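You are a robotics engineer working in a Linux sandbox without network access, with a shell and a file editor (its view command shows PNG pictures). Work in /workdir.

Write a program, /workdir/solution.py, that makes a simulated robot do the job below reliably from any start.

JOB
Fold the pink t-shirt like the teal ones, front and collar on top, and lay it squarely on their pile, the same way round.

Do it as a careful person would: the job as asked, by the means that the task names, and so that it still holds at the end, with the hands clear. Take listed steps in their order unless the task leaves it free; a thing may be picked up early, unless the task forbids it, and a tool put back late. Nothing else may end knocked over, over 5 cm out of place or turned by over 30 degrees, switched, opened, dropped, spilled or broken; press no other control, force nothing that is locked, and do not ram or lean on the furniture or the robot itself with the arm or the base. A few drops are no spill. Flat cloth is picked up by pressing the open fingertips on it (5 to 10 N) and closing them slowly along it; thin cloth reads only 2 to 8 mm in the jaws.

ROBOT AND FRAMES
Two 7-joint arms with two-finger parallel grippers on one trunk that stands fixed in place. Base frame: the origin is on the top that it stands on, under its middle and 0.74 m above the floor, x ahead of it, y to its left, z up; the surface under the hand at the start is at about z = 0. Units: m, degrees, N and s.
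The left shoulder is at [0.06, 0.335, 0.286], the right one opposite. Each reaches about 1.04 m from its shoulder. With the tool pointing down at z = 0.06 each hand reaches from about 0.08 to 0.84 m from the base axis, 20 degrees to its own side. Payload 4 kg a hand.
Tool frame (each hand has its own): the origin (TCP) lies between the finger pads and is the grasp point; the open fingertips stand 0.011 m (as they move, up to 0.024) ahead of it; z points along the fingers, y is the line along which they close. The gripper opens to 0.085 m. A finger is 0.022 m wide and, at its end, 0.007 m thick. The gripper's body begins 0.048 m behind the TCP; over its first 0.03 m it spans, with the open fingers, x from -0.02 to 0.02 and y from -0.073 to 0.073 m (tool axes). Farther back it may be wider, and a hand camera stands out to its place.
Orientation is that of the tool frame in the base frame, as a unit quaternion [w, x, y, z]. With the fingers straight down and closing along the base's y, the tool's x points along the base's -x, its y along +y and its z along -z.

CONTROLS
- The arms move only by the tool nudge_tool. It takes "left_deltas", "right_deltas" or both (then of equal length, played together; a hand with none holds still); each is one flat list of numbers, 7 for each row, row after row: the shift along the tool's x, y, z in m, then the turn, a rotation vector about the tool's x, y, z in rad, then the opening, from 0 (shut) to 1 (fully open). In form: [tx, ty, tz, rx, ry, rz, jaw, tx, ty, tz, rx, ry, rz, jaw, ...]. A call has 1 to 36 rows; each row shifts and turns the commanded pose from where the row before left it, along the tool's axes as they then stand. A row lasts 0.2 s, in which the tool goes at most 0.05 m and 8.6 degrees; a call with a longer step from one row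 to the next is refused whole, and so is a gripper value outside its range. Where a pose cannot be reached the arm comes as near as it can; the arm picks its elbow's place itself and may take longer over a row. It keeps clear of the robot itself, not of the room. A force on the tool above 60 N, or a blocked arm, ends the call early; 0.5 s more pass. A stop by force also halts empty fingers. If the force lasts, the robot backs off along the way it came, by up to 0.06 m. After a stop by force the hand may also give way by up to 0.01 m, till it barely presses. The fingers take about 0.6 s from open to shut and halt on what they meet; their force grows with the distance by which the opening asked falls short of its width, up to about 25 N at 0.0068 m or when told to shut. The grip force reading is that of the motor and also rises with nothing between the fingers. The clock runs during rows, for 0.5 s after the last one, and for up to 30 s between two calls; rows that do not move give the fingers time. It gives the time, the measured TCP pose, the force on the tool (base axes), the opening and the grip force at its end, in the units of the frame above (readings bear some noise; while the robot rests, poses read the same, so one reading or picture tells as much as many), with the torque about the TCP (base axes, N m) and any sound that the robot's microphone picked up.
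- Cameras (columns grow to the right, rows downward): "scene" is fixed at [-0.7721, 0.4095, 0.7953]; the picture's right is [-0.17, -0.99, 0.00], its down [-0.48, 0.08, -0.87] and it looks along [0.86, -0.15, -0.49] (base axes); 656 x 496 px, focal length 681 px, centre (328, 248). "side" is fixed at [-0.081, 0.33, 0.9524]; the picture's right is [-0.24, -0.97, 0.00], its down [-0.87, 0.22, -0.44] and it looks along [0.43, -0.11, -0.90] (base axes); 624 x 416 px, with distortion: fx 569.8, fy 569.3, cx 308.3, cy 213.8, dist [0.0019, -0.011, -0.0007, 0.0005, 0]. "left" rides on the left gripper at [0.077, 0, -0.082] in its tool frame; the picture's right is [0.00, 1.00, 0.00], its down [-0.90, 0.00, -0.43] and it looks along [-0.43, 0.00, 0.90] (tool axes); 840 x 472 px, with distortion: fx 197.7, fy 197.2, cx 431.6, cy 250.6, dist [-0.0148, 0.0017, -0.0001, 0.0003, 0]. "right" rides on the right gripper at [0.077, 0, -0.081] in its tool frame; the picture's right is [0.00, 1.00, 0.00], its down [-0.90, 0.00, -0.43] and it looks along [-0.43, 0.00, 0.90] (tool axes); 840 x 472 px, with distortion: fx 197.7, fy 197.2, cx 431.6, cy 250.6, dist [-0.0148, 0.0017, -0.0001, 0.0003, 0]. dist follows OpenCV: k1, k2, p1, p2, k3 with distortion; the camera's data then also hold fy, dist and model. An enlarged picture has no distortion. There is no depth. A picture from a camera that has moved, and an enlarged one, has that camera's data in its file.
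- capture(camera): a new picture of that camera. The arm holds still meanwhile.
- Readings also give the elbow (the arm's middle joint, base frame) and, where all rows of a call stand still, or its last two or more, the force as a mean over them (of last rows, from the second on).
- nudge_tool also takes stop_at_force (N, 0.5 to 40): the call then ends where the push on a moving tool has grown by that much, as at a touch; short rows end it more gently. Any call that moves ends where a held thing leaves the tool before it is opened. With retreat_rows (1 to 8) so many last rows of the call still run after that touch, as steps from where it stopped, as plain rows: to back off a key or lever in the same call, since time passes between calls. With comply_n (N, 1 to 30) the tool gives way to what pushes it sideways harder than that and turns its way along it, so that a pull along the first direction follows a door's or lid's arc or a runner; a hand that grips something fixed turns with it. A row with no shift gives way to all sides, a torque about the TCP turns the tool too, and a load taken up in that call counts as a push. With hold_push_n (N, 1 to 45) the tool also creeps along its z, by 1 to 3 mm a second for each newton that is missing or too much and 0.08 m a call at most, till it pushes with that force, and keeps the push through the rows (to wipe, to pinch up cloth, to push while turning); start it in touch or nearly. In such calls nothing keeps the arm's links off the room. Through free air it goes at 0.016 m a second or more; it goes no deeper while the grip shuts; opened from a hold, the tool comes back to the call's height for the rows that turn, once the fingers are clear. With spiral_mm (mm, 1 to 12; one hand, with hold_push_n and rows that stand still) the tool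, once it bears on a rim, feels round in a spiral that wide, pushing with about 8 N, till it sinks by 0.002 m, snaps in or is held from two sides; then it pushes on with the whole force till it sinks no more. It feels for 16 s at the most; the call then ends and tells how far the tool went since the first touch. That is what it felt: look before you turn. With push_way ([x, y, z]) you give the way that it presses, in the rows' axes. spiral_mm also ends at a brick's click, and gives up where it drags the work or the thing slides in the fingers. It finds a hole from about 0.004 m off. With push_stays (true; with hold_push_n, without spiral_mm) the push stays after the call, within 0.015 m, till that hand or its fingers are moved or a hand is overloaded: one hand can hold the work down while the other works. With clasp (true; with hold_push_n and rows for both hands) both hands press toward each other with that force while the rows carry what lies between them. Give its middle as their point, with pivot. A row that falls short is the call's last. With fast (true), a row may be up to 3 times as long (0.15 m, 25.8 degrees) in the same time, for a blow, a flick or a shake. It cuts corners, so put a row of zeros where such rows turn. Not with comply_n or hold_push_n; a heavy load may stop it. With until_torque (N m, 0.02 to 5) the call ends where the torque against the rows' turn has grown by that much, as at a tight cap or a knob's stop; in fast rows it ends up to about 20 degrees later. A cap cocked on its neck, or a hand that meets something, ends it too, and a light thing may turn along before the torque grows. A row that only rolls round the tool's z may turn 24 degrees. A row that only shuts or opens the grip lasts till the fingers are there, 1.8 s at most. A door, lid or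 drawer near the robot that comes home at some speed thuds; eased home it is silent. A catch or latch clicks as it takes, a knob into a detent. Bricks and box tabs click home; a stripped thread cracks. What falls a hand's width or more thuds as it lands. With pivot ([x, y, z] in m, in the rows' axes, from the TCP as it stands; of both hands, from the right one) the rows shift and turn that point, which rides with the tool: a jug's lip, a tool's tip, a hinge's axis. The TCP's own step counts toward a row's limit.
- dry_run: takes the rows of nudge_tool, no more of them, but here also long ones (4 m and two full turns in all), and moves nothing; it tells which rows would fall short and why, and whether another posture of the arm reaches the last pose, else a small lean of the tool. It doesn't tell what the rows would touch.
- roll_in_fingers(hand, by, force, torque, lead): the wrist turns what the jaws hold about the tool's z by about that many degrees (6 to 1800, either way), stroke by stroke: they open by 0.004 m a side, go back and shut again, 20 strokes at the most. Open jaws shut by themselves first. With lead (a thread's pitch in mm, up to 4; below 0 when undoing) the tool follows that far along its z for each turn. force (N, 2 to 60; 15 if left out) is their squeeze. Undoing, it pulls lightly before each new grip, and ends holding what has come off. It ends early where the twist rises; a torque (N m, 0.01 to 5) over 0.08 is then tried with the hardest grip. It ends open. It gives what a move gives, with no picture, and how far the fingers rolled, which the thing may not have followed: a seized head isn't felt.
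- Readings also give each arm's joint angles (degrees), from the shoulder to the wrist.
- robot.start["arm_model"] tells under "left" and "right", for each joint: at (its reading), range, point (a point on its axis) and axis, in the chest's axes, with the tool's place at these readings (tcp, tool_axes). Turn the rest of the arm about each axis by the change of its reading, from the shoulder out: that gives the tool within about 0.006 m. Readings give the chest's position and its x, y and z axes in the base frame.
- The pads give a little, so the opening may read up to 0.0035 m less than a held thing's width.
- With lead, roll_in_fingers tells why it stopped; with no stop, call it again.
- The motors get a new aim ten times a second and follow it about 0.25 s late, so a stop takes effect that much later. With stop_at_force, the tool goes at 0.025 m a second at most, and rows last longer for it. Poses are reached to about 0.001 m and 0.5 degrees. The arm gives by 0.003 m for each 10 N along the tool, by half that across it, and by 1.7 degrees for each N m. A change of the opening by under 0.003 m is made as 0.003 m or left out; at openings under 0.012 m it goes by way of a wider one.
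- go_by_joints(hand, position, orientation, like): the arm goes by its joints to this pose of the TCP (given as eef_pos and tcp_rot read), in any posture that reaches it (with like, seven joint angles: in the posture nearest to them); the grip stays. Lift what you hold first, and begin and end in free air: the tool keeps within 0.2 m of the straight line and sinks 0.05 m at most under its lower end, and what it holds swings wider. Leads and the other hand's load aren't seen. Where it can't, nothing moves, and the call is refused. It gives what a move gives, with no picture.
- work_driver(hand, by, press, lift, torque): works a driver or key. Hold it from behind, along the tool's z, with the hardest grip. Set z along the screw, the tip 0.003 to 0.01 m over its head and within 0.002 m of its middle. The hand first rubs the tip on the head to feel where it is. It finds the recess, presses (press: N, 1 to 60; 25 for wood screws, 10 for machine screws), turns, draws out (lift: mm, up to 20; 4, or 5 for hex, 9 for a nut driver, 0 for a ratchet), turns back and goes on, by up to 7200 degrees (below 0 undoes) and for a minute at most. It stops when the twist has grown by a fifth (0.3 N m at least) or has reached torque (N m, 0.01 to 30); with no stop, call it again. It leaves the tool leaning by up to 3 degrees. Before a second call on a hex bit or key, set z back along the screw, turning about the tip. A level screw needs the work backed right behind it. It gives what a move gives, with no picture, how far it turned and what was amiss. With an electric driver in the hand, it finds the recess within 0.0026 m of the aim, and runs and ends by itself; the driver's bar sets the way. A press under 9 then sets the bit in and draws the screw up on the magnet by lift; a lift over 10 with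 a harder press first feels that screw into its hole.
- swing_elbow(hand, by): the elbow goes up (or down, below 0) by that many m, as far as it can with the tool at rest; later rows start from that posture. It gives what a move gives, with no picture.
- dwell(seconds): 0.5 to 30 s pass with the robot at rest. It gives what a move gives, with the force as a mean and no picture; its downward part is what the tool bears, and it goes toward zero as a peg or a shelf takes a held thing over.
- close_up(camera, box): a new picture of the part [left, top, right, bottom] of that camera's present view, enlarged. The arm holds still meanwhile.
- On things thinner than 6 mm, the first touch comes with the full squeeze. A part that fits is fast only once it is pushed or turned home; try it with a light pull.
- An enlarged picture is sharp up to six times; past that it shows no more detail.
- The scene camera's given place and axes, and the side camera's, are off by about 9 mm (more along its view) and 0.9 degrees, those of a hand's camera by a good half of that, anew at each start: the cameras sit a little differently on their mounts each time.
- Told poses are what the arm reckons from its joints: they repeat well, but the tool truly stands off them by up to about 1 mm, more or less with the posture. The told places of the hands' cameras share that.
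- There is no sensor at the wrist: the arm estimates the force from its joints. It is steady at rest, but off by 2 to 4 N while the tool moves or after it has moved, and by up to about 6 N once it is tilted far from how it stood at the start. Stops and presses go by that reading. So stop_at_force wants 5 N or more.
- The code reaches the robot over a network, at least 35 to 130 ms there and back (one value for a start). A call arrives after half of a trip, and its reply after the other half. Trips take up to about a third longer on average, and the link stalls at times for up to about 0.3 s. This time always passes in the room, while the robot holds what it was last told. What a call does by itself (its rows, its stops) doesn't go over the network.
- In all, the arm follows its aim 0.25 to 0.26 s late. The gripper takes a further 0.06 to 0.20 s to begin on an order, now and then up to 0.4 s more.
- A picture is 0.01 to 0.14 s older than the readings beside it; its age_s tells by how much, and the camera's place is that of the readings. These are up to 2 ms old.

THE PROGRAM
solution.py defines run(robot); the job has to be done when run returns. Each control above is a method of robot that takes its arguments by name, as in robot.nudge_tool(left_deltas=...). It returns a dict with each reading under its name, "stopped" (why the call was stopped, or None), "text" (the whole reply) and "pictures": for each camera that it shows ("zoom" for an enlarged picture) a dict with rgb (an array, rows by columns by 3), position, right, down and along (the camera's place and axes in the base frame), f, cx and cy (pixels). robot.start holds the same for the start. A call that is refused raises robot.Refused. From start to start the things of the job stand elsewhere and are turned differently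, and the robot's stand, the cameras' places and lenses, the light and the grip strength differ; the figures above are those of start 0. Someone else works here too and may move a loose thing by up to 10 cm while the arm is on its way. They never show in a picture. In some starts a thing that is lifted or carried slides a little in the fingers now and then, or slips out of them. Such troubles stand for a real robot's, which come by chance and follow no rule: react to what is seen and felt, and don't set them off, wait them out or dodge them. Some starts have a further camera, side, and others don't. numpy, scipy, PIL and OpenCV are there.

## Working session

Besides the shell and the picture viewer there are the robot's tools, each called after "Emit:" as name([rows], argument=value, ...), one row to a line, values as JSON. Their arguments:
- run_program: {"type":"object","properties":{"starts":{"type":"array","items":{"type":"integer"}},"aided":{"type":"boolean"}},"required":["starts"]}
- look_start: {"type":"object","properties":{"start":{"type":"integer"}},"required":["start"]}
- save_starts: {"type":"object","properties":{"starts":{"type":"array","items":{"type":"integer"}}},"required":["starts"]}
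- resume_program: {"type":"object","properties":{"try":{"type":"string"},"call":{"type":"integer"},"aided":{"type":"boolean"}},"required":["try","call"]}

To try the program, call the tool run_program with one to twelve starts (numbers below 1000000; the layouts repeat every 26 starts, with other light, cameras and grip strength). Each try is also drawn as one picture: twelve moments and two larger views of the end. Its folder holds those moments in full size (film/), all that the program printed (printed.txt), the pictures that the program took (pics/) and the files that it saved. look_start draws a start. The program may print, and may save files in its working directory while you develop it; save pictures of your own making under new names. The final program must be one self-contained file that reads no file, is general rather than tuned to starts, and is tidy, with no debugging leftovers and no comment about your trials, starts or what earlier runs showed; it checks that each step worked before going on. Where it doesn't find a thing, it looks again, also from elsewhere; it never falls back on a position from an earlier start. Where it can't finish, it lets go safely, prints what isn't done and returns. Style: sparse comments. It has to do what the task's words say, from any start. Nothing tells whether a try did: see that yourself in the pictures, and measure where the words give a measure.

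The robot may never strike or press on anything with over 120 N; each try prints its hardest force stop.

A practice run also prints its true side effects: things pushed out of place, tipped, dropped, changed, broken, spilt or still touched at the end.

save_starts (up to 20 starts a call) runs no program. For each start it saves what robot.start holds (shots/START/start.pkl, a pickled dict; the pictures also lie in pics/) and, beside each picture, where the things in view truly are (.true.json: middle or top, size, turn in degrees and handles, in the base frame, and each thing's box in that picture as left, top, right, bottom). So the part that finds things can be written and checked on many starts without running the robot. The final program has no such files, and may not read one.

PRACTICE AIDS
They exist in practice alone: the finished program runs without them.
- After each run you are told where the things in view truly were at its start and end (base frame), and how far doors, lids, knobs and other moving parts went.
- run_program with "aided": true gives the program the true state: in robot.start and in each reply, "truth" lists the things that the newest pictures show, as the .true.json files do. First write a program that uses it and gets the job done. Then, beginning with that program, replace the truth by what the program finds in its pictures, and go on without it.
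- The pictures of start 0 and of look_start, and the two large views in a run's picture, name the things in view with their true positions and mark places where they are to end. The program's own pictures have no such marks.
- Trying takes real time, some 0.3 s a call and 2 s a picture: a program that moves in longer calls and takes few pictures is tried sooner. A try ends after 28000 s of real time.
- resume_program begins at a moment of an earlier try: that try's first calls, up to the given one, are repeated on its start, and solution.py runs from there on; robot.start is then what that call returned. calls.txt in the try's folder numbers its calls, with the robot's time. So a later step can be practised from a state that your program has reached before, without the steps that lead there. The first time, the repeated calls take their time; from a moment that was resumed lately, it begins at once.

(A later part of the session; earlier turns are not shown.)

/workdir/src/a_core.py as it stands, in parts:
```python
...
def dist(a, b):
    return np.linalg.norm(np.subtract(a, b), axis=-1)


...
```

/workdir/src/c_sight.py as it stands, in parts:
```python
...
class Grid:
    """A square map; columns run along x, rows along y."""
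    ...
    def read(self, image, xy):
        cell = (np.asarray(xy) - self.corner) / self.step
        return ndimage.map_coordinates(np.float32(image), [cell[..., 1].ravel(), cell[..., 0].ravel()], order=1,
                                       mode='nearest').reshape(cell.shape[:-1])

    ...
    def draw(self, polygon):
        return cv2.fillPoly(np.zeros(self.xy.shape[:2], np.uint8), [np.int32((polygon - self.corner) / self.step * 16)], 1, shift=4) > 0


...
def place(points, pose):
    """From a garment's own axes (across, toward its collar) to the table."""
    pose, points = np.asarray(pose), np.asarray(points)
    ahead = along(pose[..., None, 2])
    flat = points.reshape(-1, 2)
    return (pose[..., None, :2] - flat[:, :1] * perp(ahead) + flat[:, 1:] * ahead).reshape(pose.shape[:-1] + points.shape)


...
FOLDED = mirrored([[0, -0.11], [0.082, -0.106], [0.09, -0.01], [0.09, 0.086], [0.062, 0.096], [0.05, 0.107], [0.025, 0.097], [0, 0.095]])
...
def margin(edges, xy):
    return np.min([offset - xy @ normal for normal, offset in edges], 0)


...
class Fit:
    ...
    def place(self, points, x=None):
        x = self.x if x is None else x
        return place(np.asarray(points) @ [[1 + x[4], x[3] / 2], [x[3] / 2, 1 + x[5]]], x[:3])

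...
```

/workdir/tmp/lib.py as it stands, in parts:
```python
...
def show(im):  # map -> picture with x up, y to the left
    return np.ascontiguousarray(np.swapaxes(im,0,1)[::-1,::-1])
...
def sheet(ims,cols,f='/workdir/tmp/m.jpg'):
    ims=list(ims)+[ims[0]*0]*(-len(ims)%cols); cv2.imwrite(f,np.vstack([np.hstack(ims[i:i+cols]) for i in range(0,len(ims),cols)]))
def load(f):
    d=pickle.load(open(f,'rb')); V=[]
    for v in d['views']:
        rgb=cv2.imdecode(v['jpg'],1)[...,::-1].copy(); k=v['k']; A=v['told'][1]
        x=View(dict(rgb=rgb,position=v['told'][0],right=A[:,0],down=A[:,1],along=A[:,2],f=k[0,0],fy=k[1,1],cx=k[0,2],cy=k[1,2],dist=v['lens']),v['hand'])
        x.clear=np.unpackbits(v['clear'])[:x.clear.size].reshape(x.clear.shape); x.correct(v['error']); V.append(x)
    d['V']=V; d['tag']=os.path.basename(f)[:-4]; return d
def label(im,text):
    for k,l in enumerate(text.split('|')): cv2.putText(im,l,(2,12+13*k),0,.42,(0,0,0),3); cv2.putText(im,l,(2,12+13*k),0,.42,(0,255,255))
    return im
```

View /workdir/tmp/m.jpg

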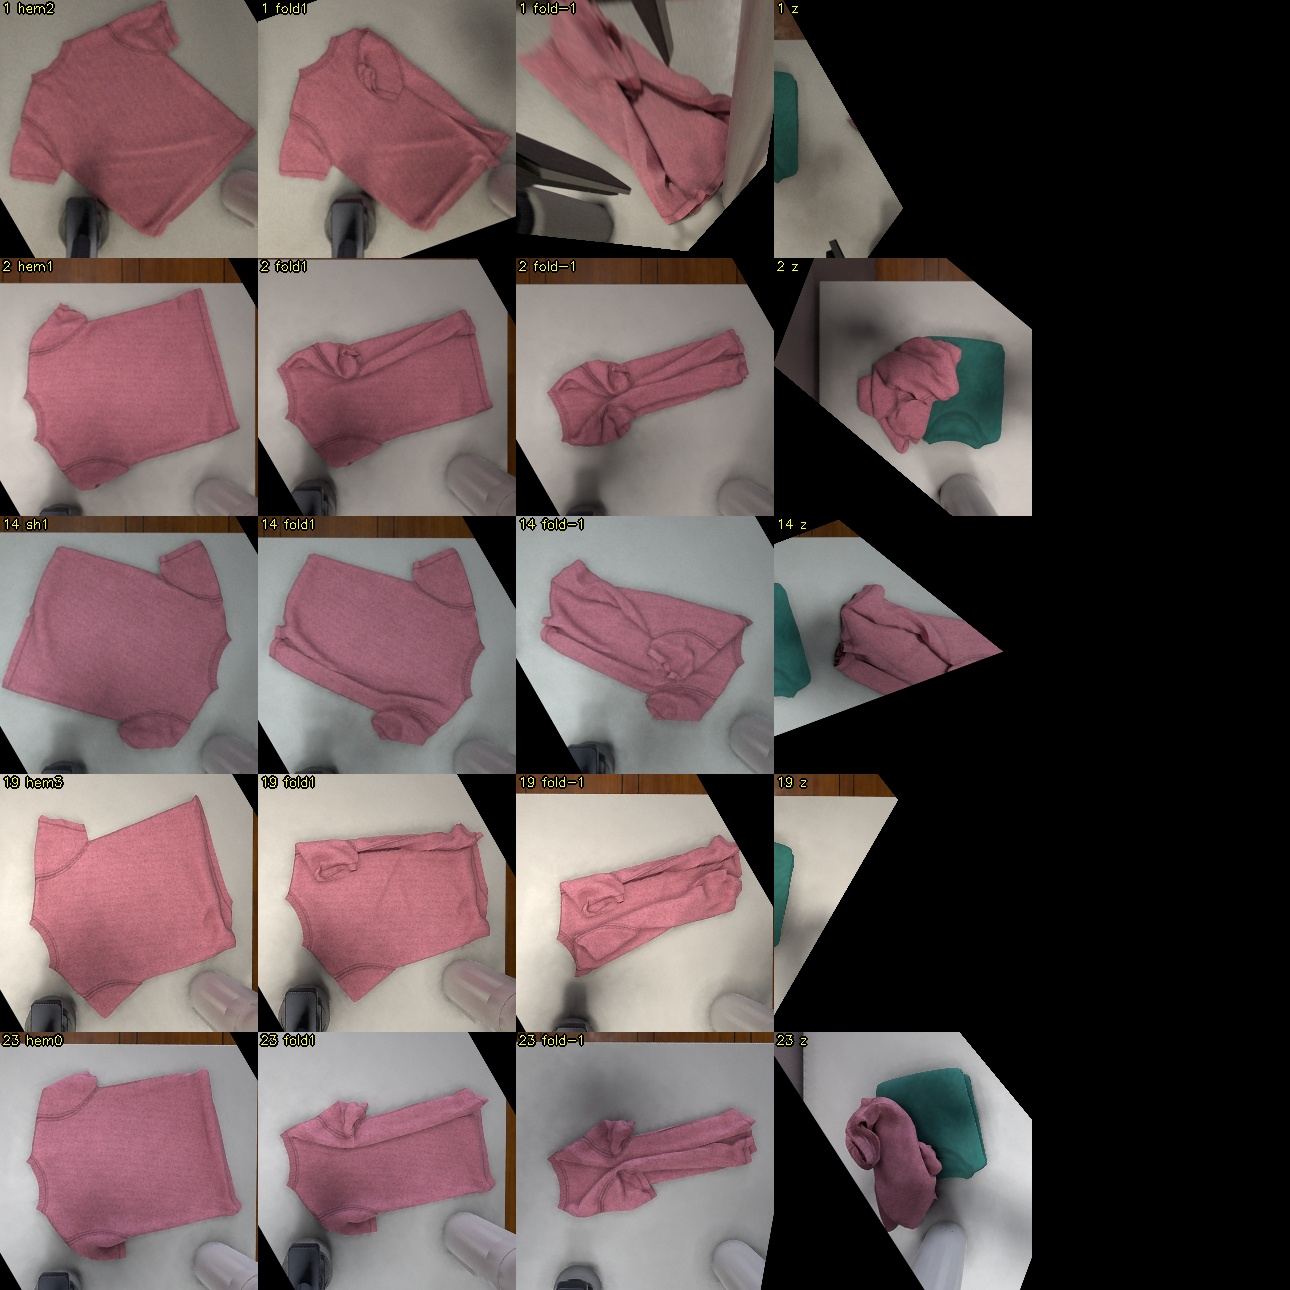

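```bash
cd /workdir; python3 -c "import mujoco;print(mujoco.__version__)"; ls runs; for r in 003_start2 007_start1 008_start3 010_start2; do echo $r; head -3 runs/$r/calls.txt; tail -2 runs/$r/calls.txt; ls -la --time-style=full-iso runs/$r | awk '{print $7,$9}' | sort | sed -n '2p;$p'; done; grep -n "" runs/013_start14/calls.txt | tail -32 | cut -d: -f2 | tr '\n' ';'
```

```text
3.10.0
003_start2
004_start13
004_start2
004_start4
005_start1
005_start13
005_start14
005_start17
005_start19
005_start2
005_start21
005_start23
005_start24
005_start4
005_start5
005_start7
006_start0
006_start1
006_start11
006_start12
006_start16
006_start18
006_start20
006_start22
006_start24
006_start3
006_start6
006_start8
007_start1
008_start3
009_start1
009_start13
009_start14
009_start17
009_start19
009_start2
009_start21
009_start23
009_start24
009_start4
009_start5
009_start7
010_start2
011_start1
011_start13
011_start14
011_start17
011_start19
011_start2
011_start21
011_start23
011_start24
011_start4
011_start5
011_start7
012_start2
013_start1
013_start13
013_start14
013_start17
013_start19
013_start2
013_start21
013_start23
013_start24
013_start4
013_start5
013_start7
003_start2
1 3.4 s nudge_tool
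2 3.4 s capture
3 3.5 s close_up
11 12.6 s capture
12 12.7 s capture
00:00:00.000000000 calls.txt
12:03:50.230316664 ..
007_start1
1 8.3 s go_by_joints
2 16.3 s go_by_joints
3 16.4 s capture
7 16.8 s capture
8 16.9 s capture
00:00:00.000000000 calls.txt
12:03:50.230316664 ..
008_start3
1 8.0 s go_by_joints
2 15.4 s go_by_joints
3 15.5 s capture
7 15.8 s capture
8 15.9 s capture
00:00:00.000000000 calls.txt
12:03:50.230316664 ..
010_start2
1 8.4 s go_by_joints
2 16.2 s go_by_joints
3 16.2 s capture
20 53.7 s close_up
21 53.8 s close_up
00:00:00.000000000 calls.txt
12:03:50.230316664 ..
97 237.2 s capture;98 237.2 s capture;99 239.8 s nudge_tool;100 242.5 s nudge_tool;101 244.7 s nudge_tool;102 246.1 s go_by_joints;103 246.1 s close_up;104 246.2 s close_up;105 247.2 s nudge_tool;106 247.2 s close_up;107 250.6 s nudge_tool;108 252.3 s go_by_joints;109 252.3 s close_up;110 252.4 s close_up;111 259.8 s nudge_tool;112 261.6 s go_by_joints;113 263.1 s go_by_joints;114 264.3 s nudge_tool;115 269.6 s nudge_tool;116 274.0 s nudge_tool;117 274.1 s capture;118 274.1 s capture;119 274.2 s capture;120 279.1 s nudge_tool;121 282.6 s nudge_tool;122 286.9 s nudge_tool;123 290.8 s go_by_joints;124 292.1 s go_by_joints;125 292.1 s close_up;126 292.2 s close_up;127 293.4 s nudge_tool;128 293.5 s close_up;
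```

```bash
cd /workdir; cat > tmp/lay.py <<'E'
exec(open('/workdir/tmp/lib.py').read())
W,X=pickle.load(open('/workdir/mock/world.pkl','rb'))
ims=[]
for n in range(26):
    w=W[n]; g=Grid((0.25,0),0.75,0.006); im=np.zeros(g.xy.shape[:2]+(3,),np.uint8)+60
    im[g.xy@w['wall'][0]>w['wall'][1]]=(90,90,140); im[margin(w['edges'],g.xy)>0]=200
    im[g.draw(place(FOLDED,w['pile']))]=(120,130,20); im[dist(g.xy,place([0,0.09],w['pile']))<0.025]=(0,0,0); im[dist(g.xy,w['heap'][:2])<0.09]=(150,120,230)
    for c,r in (((0.06,0.335),0.047),((0.06,-0.335),0.047),((0.01,0),0.05)): im[dist(g.xy,c)<r]=(255,255,255)
    ims.append(label(show(im),f"{n} {w['pile'][0]:.2f} {w['pile'][1]:.2f} {np.degrees(w['pile'][2])%360:.0f}"))
sheet(ims,7)
E
python3 tmp/lay.py
```

```text
(no output)
```

View /workdir/tmp/m.jpg

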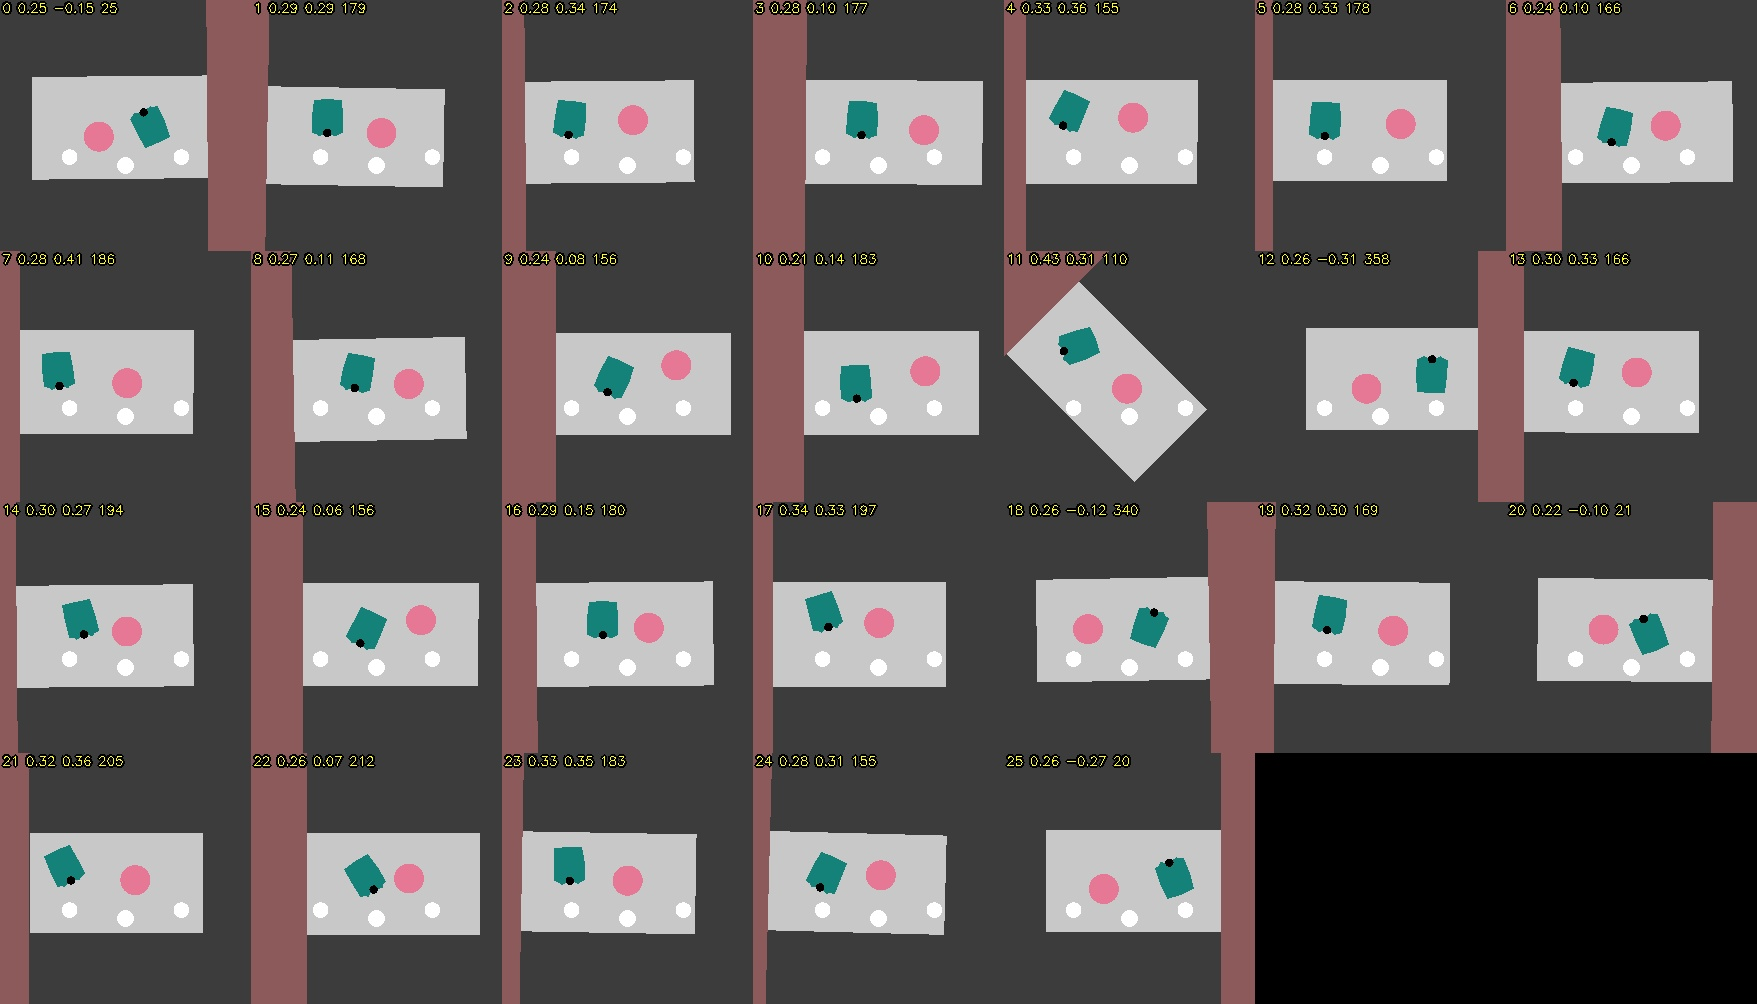

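```bash
cd /workdir; for s in 1 2 4 5 7 13 14 17 19 21 23 24; do echo "== $s"; grep -vE "^\S+ (pile|taut|pinched|band|final|hind)" runs/013_start$s/log.txt | sed -E 's/\| o (\[[^]]*\]) tip (\[\[.*\]\]) F .*q3 \[[^]]*\]/\1 \2/; s/^\[[0-9]+\|/[/' | awk '{ if ($2=="state") {print $1,$2,$3,$4,$12,$14,$15,$17,$18} else if ($3=="plan" && $2!="no") {print $1,$2,$3,$4,$6,$7,$8,$9,$10,$11,$12,$13} else if ($2=="up"||$2=="laid") {if ($3!="True") print; else if ($2=="up") print $2,$6,$7,$9,$10} else if ($2=="stretched") print $2,$3; else print}' | cut -c1-170 | sed '/fold plan/,$d' | tr '\n' ';' | sed 's/;\[/\n[/g'; echo; done
```

```text
== 1
[65] state 0.3 0.202 False [0.0, 0.0] [0.0, 0.0]
[67] heap plan 9.466 0.432 [0.3, -0.36, 4.712] [[0.282, -0.086], [0.106, -0.028]];up [[0.207, 0.199, [0.391, 0.197,;stretched 0.256
[784] state 0.496 0.475 True [0.5, 0.0] [0.35, 0.0]
[803] heap plan 20.992 0.786 [0.22, -0.28, 4.451] [[0.484, -0.196], [0.172, -0.354]]
[884] missed [0.0, 2.1] [[0.48, -0.199, 0.003], [0.154, -0.363, 0.013]] None
[950] state 0.535 0.49 True [0.4, 0.0] [0.364, 0.0]
[967] heap plan 13.8 0.0 [0.22, -0.28, 4.451] [[0.417, -0.352], [0.167, -0.186]];up [[0.202, 0.224, [0.49, 0.144,;stretched 0.399
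[1290] state 0.786 0.708 True [0.8, 0.667] [0.0, 0.0]
[1292] hem plan 24.801 0.544 [0.36, -0.24, 4.974] [[0.245, 0.024], [0.467, -0.092]];up [[0.356, 0.266, [0.112, 0.202,;stretched 0.267
[1647] state 1.296 0.955 True [0.7, 1.0] [0.727, 1.0];
== 2
[87] state 0.288 0.198 False [0.0, 0.0] [0.0, 0.0]
[89] heap plan 8.558 0.057 [0.3, -0.36, 4.712] [[0.345, -0.105], [0.189, -0.009]];up [[0.208, 0.203, [0.39, 0.201,;stretched 0.253
[786] state 0.428 0.435 True [0.9, 0.0] [0.1, 0.0]
[802] heap plan 9.012 0.026 [0.32, 0.2, 1.571] [[0.414, -0.346], [0.174, -0.188]];up [[0.176, -0.321, [0.463, -0.321,;stretched 0.36
[1176] state 0.427 0.451 False [0.6, 0.0] [0.0, 0.0]
[1187] heap plan 9.191 0.057 [0.32, -0.36, 4.712] [[0.429, 0.056], [0.217, 0.224]];up [[0.185, 0.199, [0.457, 0.201,;stretched 0.366
[1708] state 0.462 0.525 True [0.3, 0.0] [0.273, 0.0]
[1725] heap plan 16.626 0.572 [0.26, -0.28, 4.451] [[0.155, -0.358], [0.497, -0.222]];up [[0.217, 0.269, [0.572, 0.176,;stretched 0.456;
== 4
[72] state 0.305 0.188 False [0.6, 0.0] [0.0, 0.0]
[74] heap plan 7.749 0.017 [0.36, 0.2, 1.309] [[0.359, -0.094], [0.209, 0.002]];up [[0.142, -0.277, [0.313, -0.324,;stretched 0.243
[828] state 0.9 0.688 False [0.889, 0.9] [0.0, 0.0]
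[830] hem plan 8.118 0.482 [0.38, 0.16, 1.309] [[0.445, -0.085], [0.183, -0.067]];up [[0.127, -0.278, [0.379, -0.348,;stretched 0.298
[1097] state 1.303 0.978 True [0.7, 0.7] [0.727, 0.636];
== 5
[68] state 0.288 0.196 False [0.0, 0.0] [0.0, 0.0]
[71] heap plan 8.635 0.0 [0.3, -0.36, 4.712] [[0.332, -0.185], [0.164, -0.111]];up [[0.209, 0.201, [0.39, 0.199,;stretched 0.24
[840] state 0.415 0.409 True [0.222, 0.2] [0.0, 0.0]
[858] heap plan 14.357 0.086 [0.18, -0.28, 4.189] [[0.47, -0.209], [0.17, -0.365]];up [[0.293, 0.254, [0.587, 0.087,;stretched 0.424
[1194] state 0.862 0.679 True [0.0, 0.8] [0.0, 0.818]
[1196] side plan 13.726 2.476 [0.2, -0.3, 4.189] [[0.096, -0.049], [0.384, -0.115]];up [[0.334, 0.216, [0.581, 0.074,;stretched 0.322
[1563] state 1.185 0.966 True [0.0, 0.8] [0.091, 0.818];
== 7
[71] state 0.288 0.202 False [0.0, 0.0] [0.0, 0.0]
[73] heap plan 8.974 0.352 [0.36, 0.2, 1.309] [[0.266, -0.089], [0.112, 0.029]];up [[0.133, -0.276, [0.32, -0.327,;stretched 0.255
[736] state 0.326 0.471 False [0.2, 0.0] [0.0, 0.0]
[755] heap plan 10.419 0.032 [0.18, -0.3, 4.189] [[0.239, 0.211], [0.533, 0.063]]
[920] missed [2.7, 0.9] [[0.231, 0.215, 0.011], [0.535, 0.065, 0.005]] None
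[969] state 0.323 0.431 False [0.5, 0.0] [0.0, 0.0]
[979] heap plan 8.611 0.113 [0.3, -0.36, 4.712] [[0.335, 0.217], [0.475, -0.003]];up [[0.169, 0.199, [0.431, 0.198,;stretched 0.262
[1212] laid False [2.0, 0.9] [[0.17, -0.36, 0.013], [0.431, -0.361, 0.014]] None
[1319] state 0.325 0.289 False [0.0, 0.0] [0.0, 0.0]
[1457] heap plan 17.704 5.347 [0.36, 0.2, 1.309] [[0.185, -0.06], [0.177, -0.34]]
[1703] missed [1.5, 0.0] [[0.186, -0.055, 0.01], [0.178, -0.323, 0.02]] None
[1953] state 0.352 0.298 True [0.0, 0.0] [0.0, 0.0]
[2060] heap plan 20.442 2.491 [0.24, 0.24, 1.833] [[0.235, -0.082], [0.173, -0.334]]
[2160] missed [0.0, 0.0] [[0.233, -0.087, 0.021], [0.171, -0.337, 0.034]] None;
== 13
[64] state 0.288 0.2 False [0.0, 0.0] [0.0, 0.0]
[67] heap plan 8.435 0.0 [0.36, -0.3, 4.974] [[0.345, -0.093], [0.177, -0.019]];up [[0.312, 0.226, [0.137, 0.178,;stretched 0.245
[804] state 0.529 0.462 True [0.7, 0.0] [0.6, 0.0]
[806] side plan 10.273 0.023 [0.2, -0.28, 4.189] [[0.209, -0.163], [0.467, -0.053]];up [[0.337, 0.234, [0.579, 0.095,;stretched 0.322
[1097] state 1.355 0.987 True [0.8, 0.9] [0.818, 0.909]
[1098] no plan hem 7.142 [84.8, 85.1] [[0.252, -0.026, 0.458], [0.25, -0.276, 0.458]] None
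[1100] side plan 10.811 0.106 [0.2, -0.3, 4.189] [[0.118, 0.048], [0.434, 0.066]];up [[0.334, 0.215, [0.582, 0.075,;stretched 0.323
[1413] state 1.312 0.98 True [0.667, 0.667] [0.818, 0.818];
== 14
[64] state 0.289 0.206 False [0.4, 0.0] [0.0, 0.0]
[66] heap plan 10.014 0.729 [0.3, -0.34, 4.712] [[0.265, -0.098], [0.137, 0.042]]
[398] missed [4.0, 0.0] [[0.134, 0.045, 0.008], [0.261, -0.095, 0.005]] None
[471] state 0.276 0.212 False [0.0, 0.0] [0.0, 0.0]
[483] heap plan 10.717 1.199 [0.3, -0.34, 4.712] [[0.251, -0.104], [0.131, 0.046]]
[644] missed [4.0, 0.0] [[0.13, 0.047, 0.007], [0.249, -0.101, 0.006]] None
[737] state 0.317 0.219 False [0.0, 0.0] [0.0, 0.0]
[748] heap plan 10.295 0.074 [0.3, -0.34, 4.712] [[0.231, 0.088], [0.231, -0.106]];up [[0.203, 0.179, [0.395, 0.182,;stretched 0.339
[1181] state 0.94 0.697 True [1.0, 1.0] [0.0, 0.0]
[1183] hem plan 12.123 0.05 [0.2, -0.28, 4.189] [[0.158, -0.047], [0.448, -0.043]];up [[0.319, 0.213, [0.568, 0.073,;stretched 0.299
[1480] state 1.052 0.982 True [0.1, 0.1] [0.091, 0.091]
[1481] sh plan 14.581 0.153 [0.3, -0.28, 4.712] [[0.259, 0.08], [0.481, -0.044]];up [[0.428, 0.175, [0.174, 0.173,;stretched 0.261
[1864] state 1.458 0.966 True [1.0, 1.0] [1.0, 1.0];
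== 17
[65] state 0.3 0.21 False [0.0, 0.0] [0.0, 0.0]
[67] heap plan 8.707 0.046 [0.3, -0.36, 4.712] [[0.327, -0.089], [0.183, 0.033]];up [[0.205, 0.198, [0.392, 0.203,;stretched 0.266
[780] state 0.566 0.451 True [0.6, 0.3] [0.0, 0.0]
[781] side plan 15.36 0.047 [0.26, -0.22, 4.451] [[0.482, -0.189], [0.42, -0.349]];up [[0.495, 0.25, [0.292, 0.308,;stretched 0.214
[1042] state 0.403 0.506 True [0.0, 0.7] [0.0, 0.0]
[1052] heap plan 8.339 0.009 [0.36, -0.32, 4.974] [[0.153, -0.03], [0.381, -0.098]];up [[0.329, 0.252, [0.102, 0.19,;stretched 0.34
[1367] state 0.546 0.468 False [0.0, 0.889] [0.0, 0.0]
[1381] heap plan 13.696 1.068 [0.36, -0.32, 4.974] [[0.197, -0.347], [0.321, -0.129]];up [[0.335, 0.252, [0.095, 0.189,;stretched 0.345
[1864] state 0.596 0.752 True [0.2, 0.0] [0.1, 0.0]
[1879] heap plan 19.466 1.42 [0.18, -0.3, 4.189] [[0.203, -0.36], [0.251, 0.018]]
[1923] missed [0.0, 0.0] [[0.251, 0.021, 0.009], [0.204, -0.355, 0.024]] None
[1970] state 0.578 0.731 True [0.9, 0.0] [0.1, 0.0]
[1971] side plan 16.43 0.228 [0.32, -0.26, 4.712] [[0.241, 0.023], [0.477, -0.113]];up [[0.458, 0.253, [0.183, 0.254,;stretched 0.321;
== 19
[63] state 0.291 0.189 False [0.6, 0.0] [0.0, 0.0]
[65] heap plan 8.628 0.017 [0.3, -0.36, 4.712] [[0.316, -0.12], [0.132, -0.09]];up [[0.207, 0.201, [0.391, 0.2,;stretched 0.247
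[807] state 0.536 0.465 True [0.9, 0.0] [0.6, 0.0]
[809] side plan 12.564 0.128 [0.2, -0.28, 4.189] [[0.124, -0.269], [0.44, -0.159]];up [[0.33, 0.237, [0.579, 0.091,;stretched 0.322
[1067] state 1.376 0.983 True [0.889, 0.9] [0.909, 0.909];
== 21
[66] state 0.289 0.192 False [0.778, 0.0] [0.0, 0.0]
[68] heap plan 8.793 0.056 [0.3, -0.36, 4.712] [[0.304, -0.132], [0.144, -0.034]];up [[0.209, 0.199, [0.395, 0.202,;stretched 0.262
[824] state 0.449 0.492 True [0.7, 0.0] [0.6, 0.0]
[840] heap plan 9.678 0.055 [0.32, -0.36, 4.712] [[0.18, -0.195], [0.472, -0.151]]
[936] missed [0.0, 2.2] [[0.178, -0.196, 0.006], [0.473, -0.15, 0.005]] None
[977] state 0.421 0.49 True [0.6, 0.0] [0.35, 0.0]
[990] heap plan 9.379 0.058 [0.32, 0.2, 1.571] [[0.431, -0.343], [0.177, -0.189]];up [[0.171, -0.319, [0.468, -0.321,;stretched 0.394
[1333] state 0.786 0.657 False [0.778, 1.0] [0.0, 0.0]
[1335] hem plan 7.515 0.12 [0.38, 0.16, 1.309] [[0.519, -0.024], [0.255, -0.084]];up [[0.122, -0.28, [0.383, -0.346,;stretched 0.297
[1679] state 1.174 0.942 True [0.4, 1.0] [0.455, 1.0];
== 23
[69] state 0.288 0.205 False [0.0, 0.0] [0.0, 0.0]
[71] heap plan 8.978 0.144 [0.3, -0.36, 4.712] [[0.295, -0.079], [0.145, 0.029]];up [[0.206, 0.201, [0.391, 0.201,;stretched 0.253
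[801] state 0.674 0.779 True [0.7, 0.8] [0.1, 0.0]
[803] hem plan 9.782 0.469 [0.38, 0.16, 1.309] [[0.228, -0.021], [0.478, -0.101]];up [[0.129, -0.28, [0.382, -0.348,;stretched 0.297
[1063] state 1.201 0.948 True [0.8, 0.9] [0.818, 0.85];
== 24
[72] state 0.288 0.196 False [0.0, 0.0] [0.0, 0.0]
[73] heap plan 8.84 0.085 [0.3, -0.36, 4.712] [[0.312, -0.097], [0.18, 0.033]];up [[0.209, 0.202, [0.392, 0.2,;stretched 0.251
[793] state 0.437 0.432 False [0.0, 0.9] [0.0, 0.0]
[808] heap plan 13.938 0.087 [0.18, -0.3, 4.189] [[0.446, -0.224], [0.17, -0.346]]
[1025] missed [3.8, 0.0] [[0.44, -0.229, 0.009], [0.158, -0.352, 0.012]] None
[1067] state 0.461 0.433 False [0.0, 0.9] [0.0, 0.0]
[1079] heap plan 15.617 0.468 [0.36, -0.34, 4.974] [[0.168, -0.363], [0.342, -0.175]];up [[0.337, 0.233, [0.09, 0.165,;stretched 0.345
[1463] state 0.455 0.412 True [0.0, 0.9] [0.0, 0.0]
[1477] heap plan 15.038 0.086 [0.18, -0.3, 4.189] [[0.209, -0.353], [0.407, -0.067]];up [[0.289, 0.237, [0.589, 0.061,;stretched 0.431
[2021] state 0.607 0.452 False [0.222, 0.6] [0.0, 0.1]
[2023] side plan 9.655 0.0 [0.2, -0.28, 4.189] [[0.256, -0.111], [0.348, -0.393]];up [[0.329, 0.237, [0.579, 0.092,;stretched 0.321;
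```

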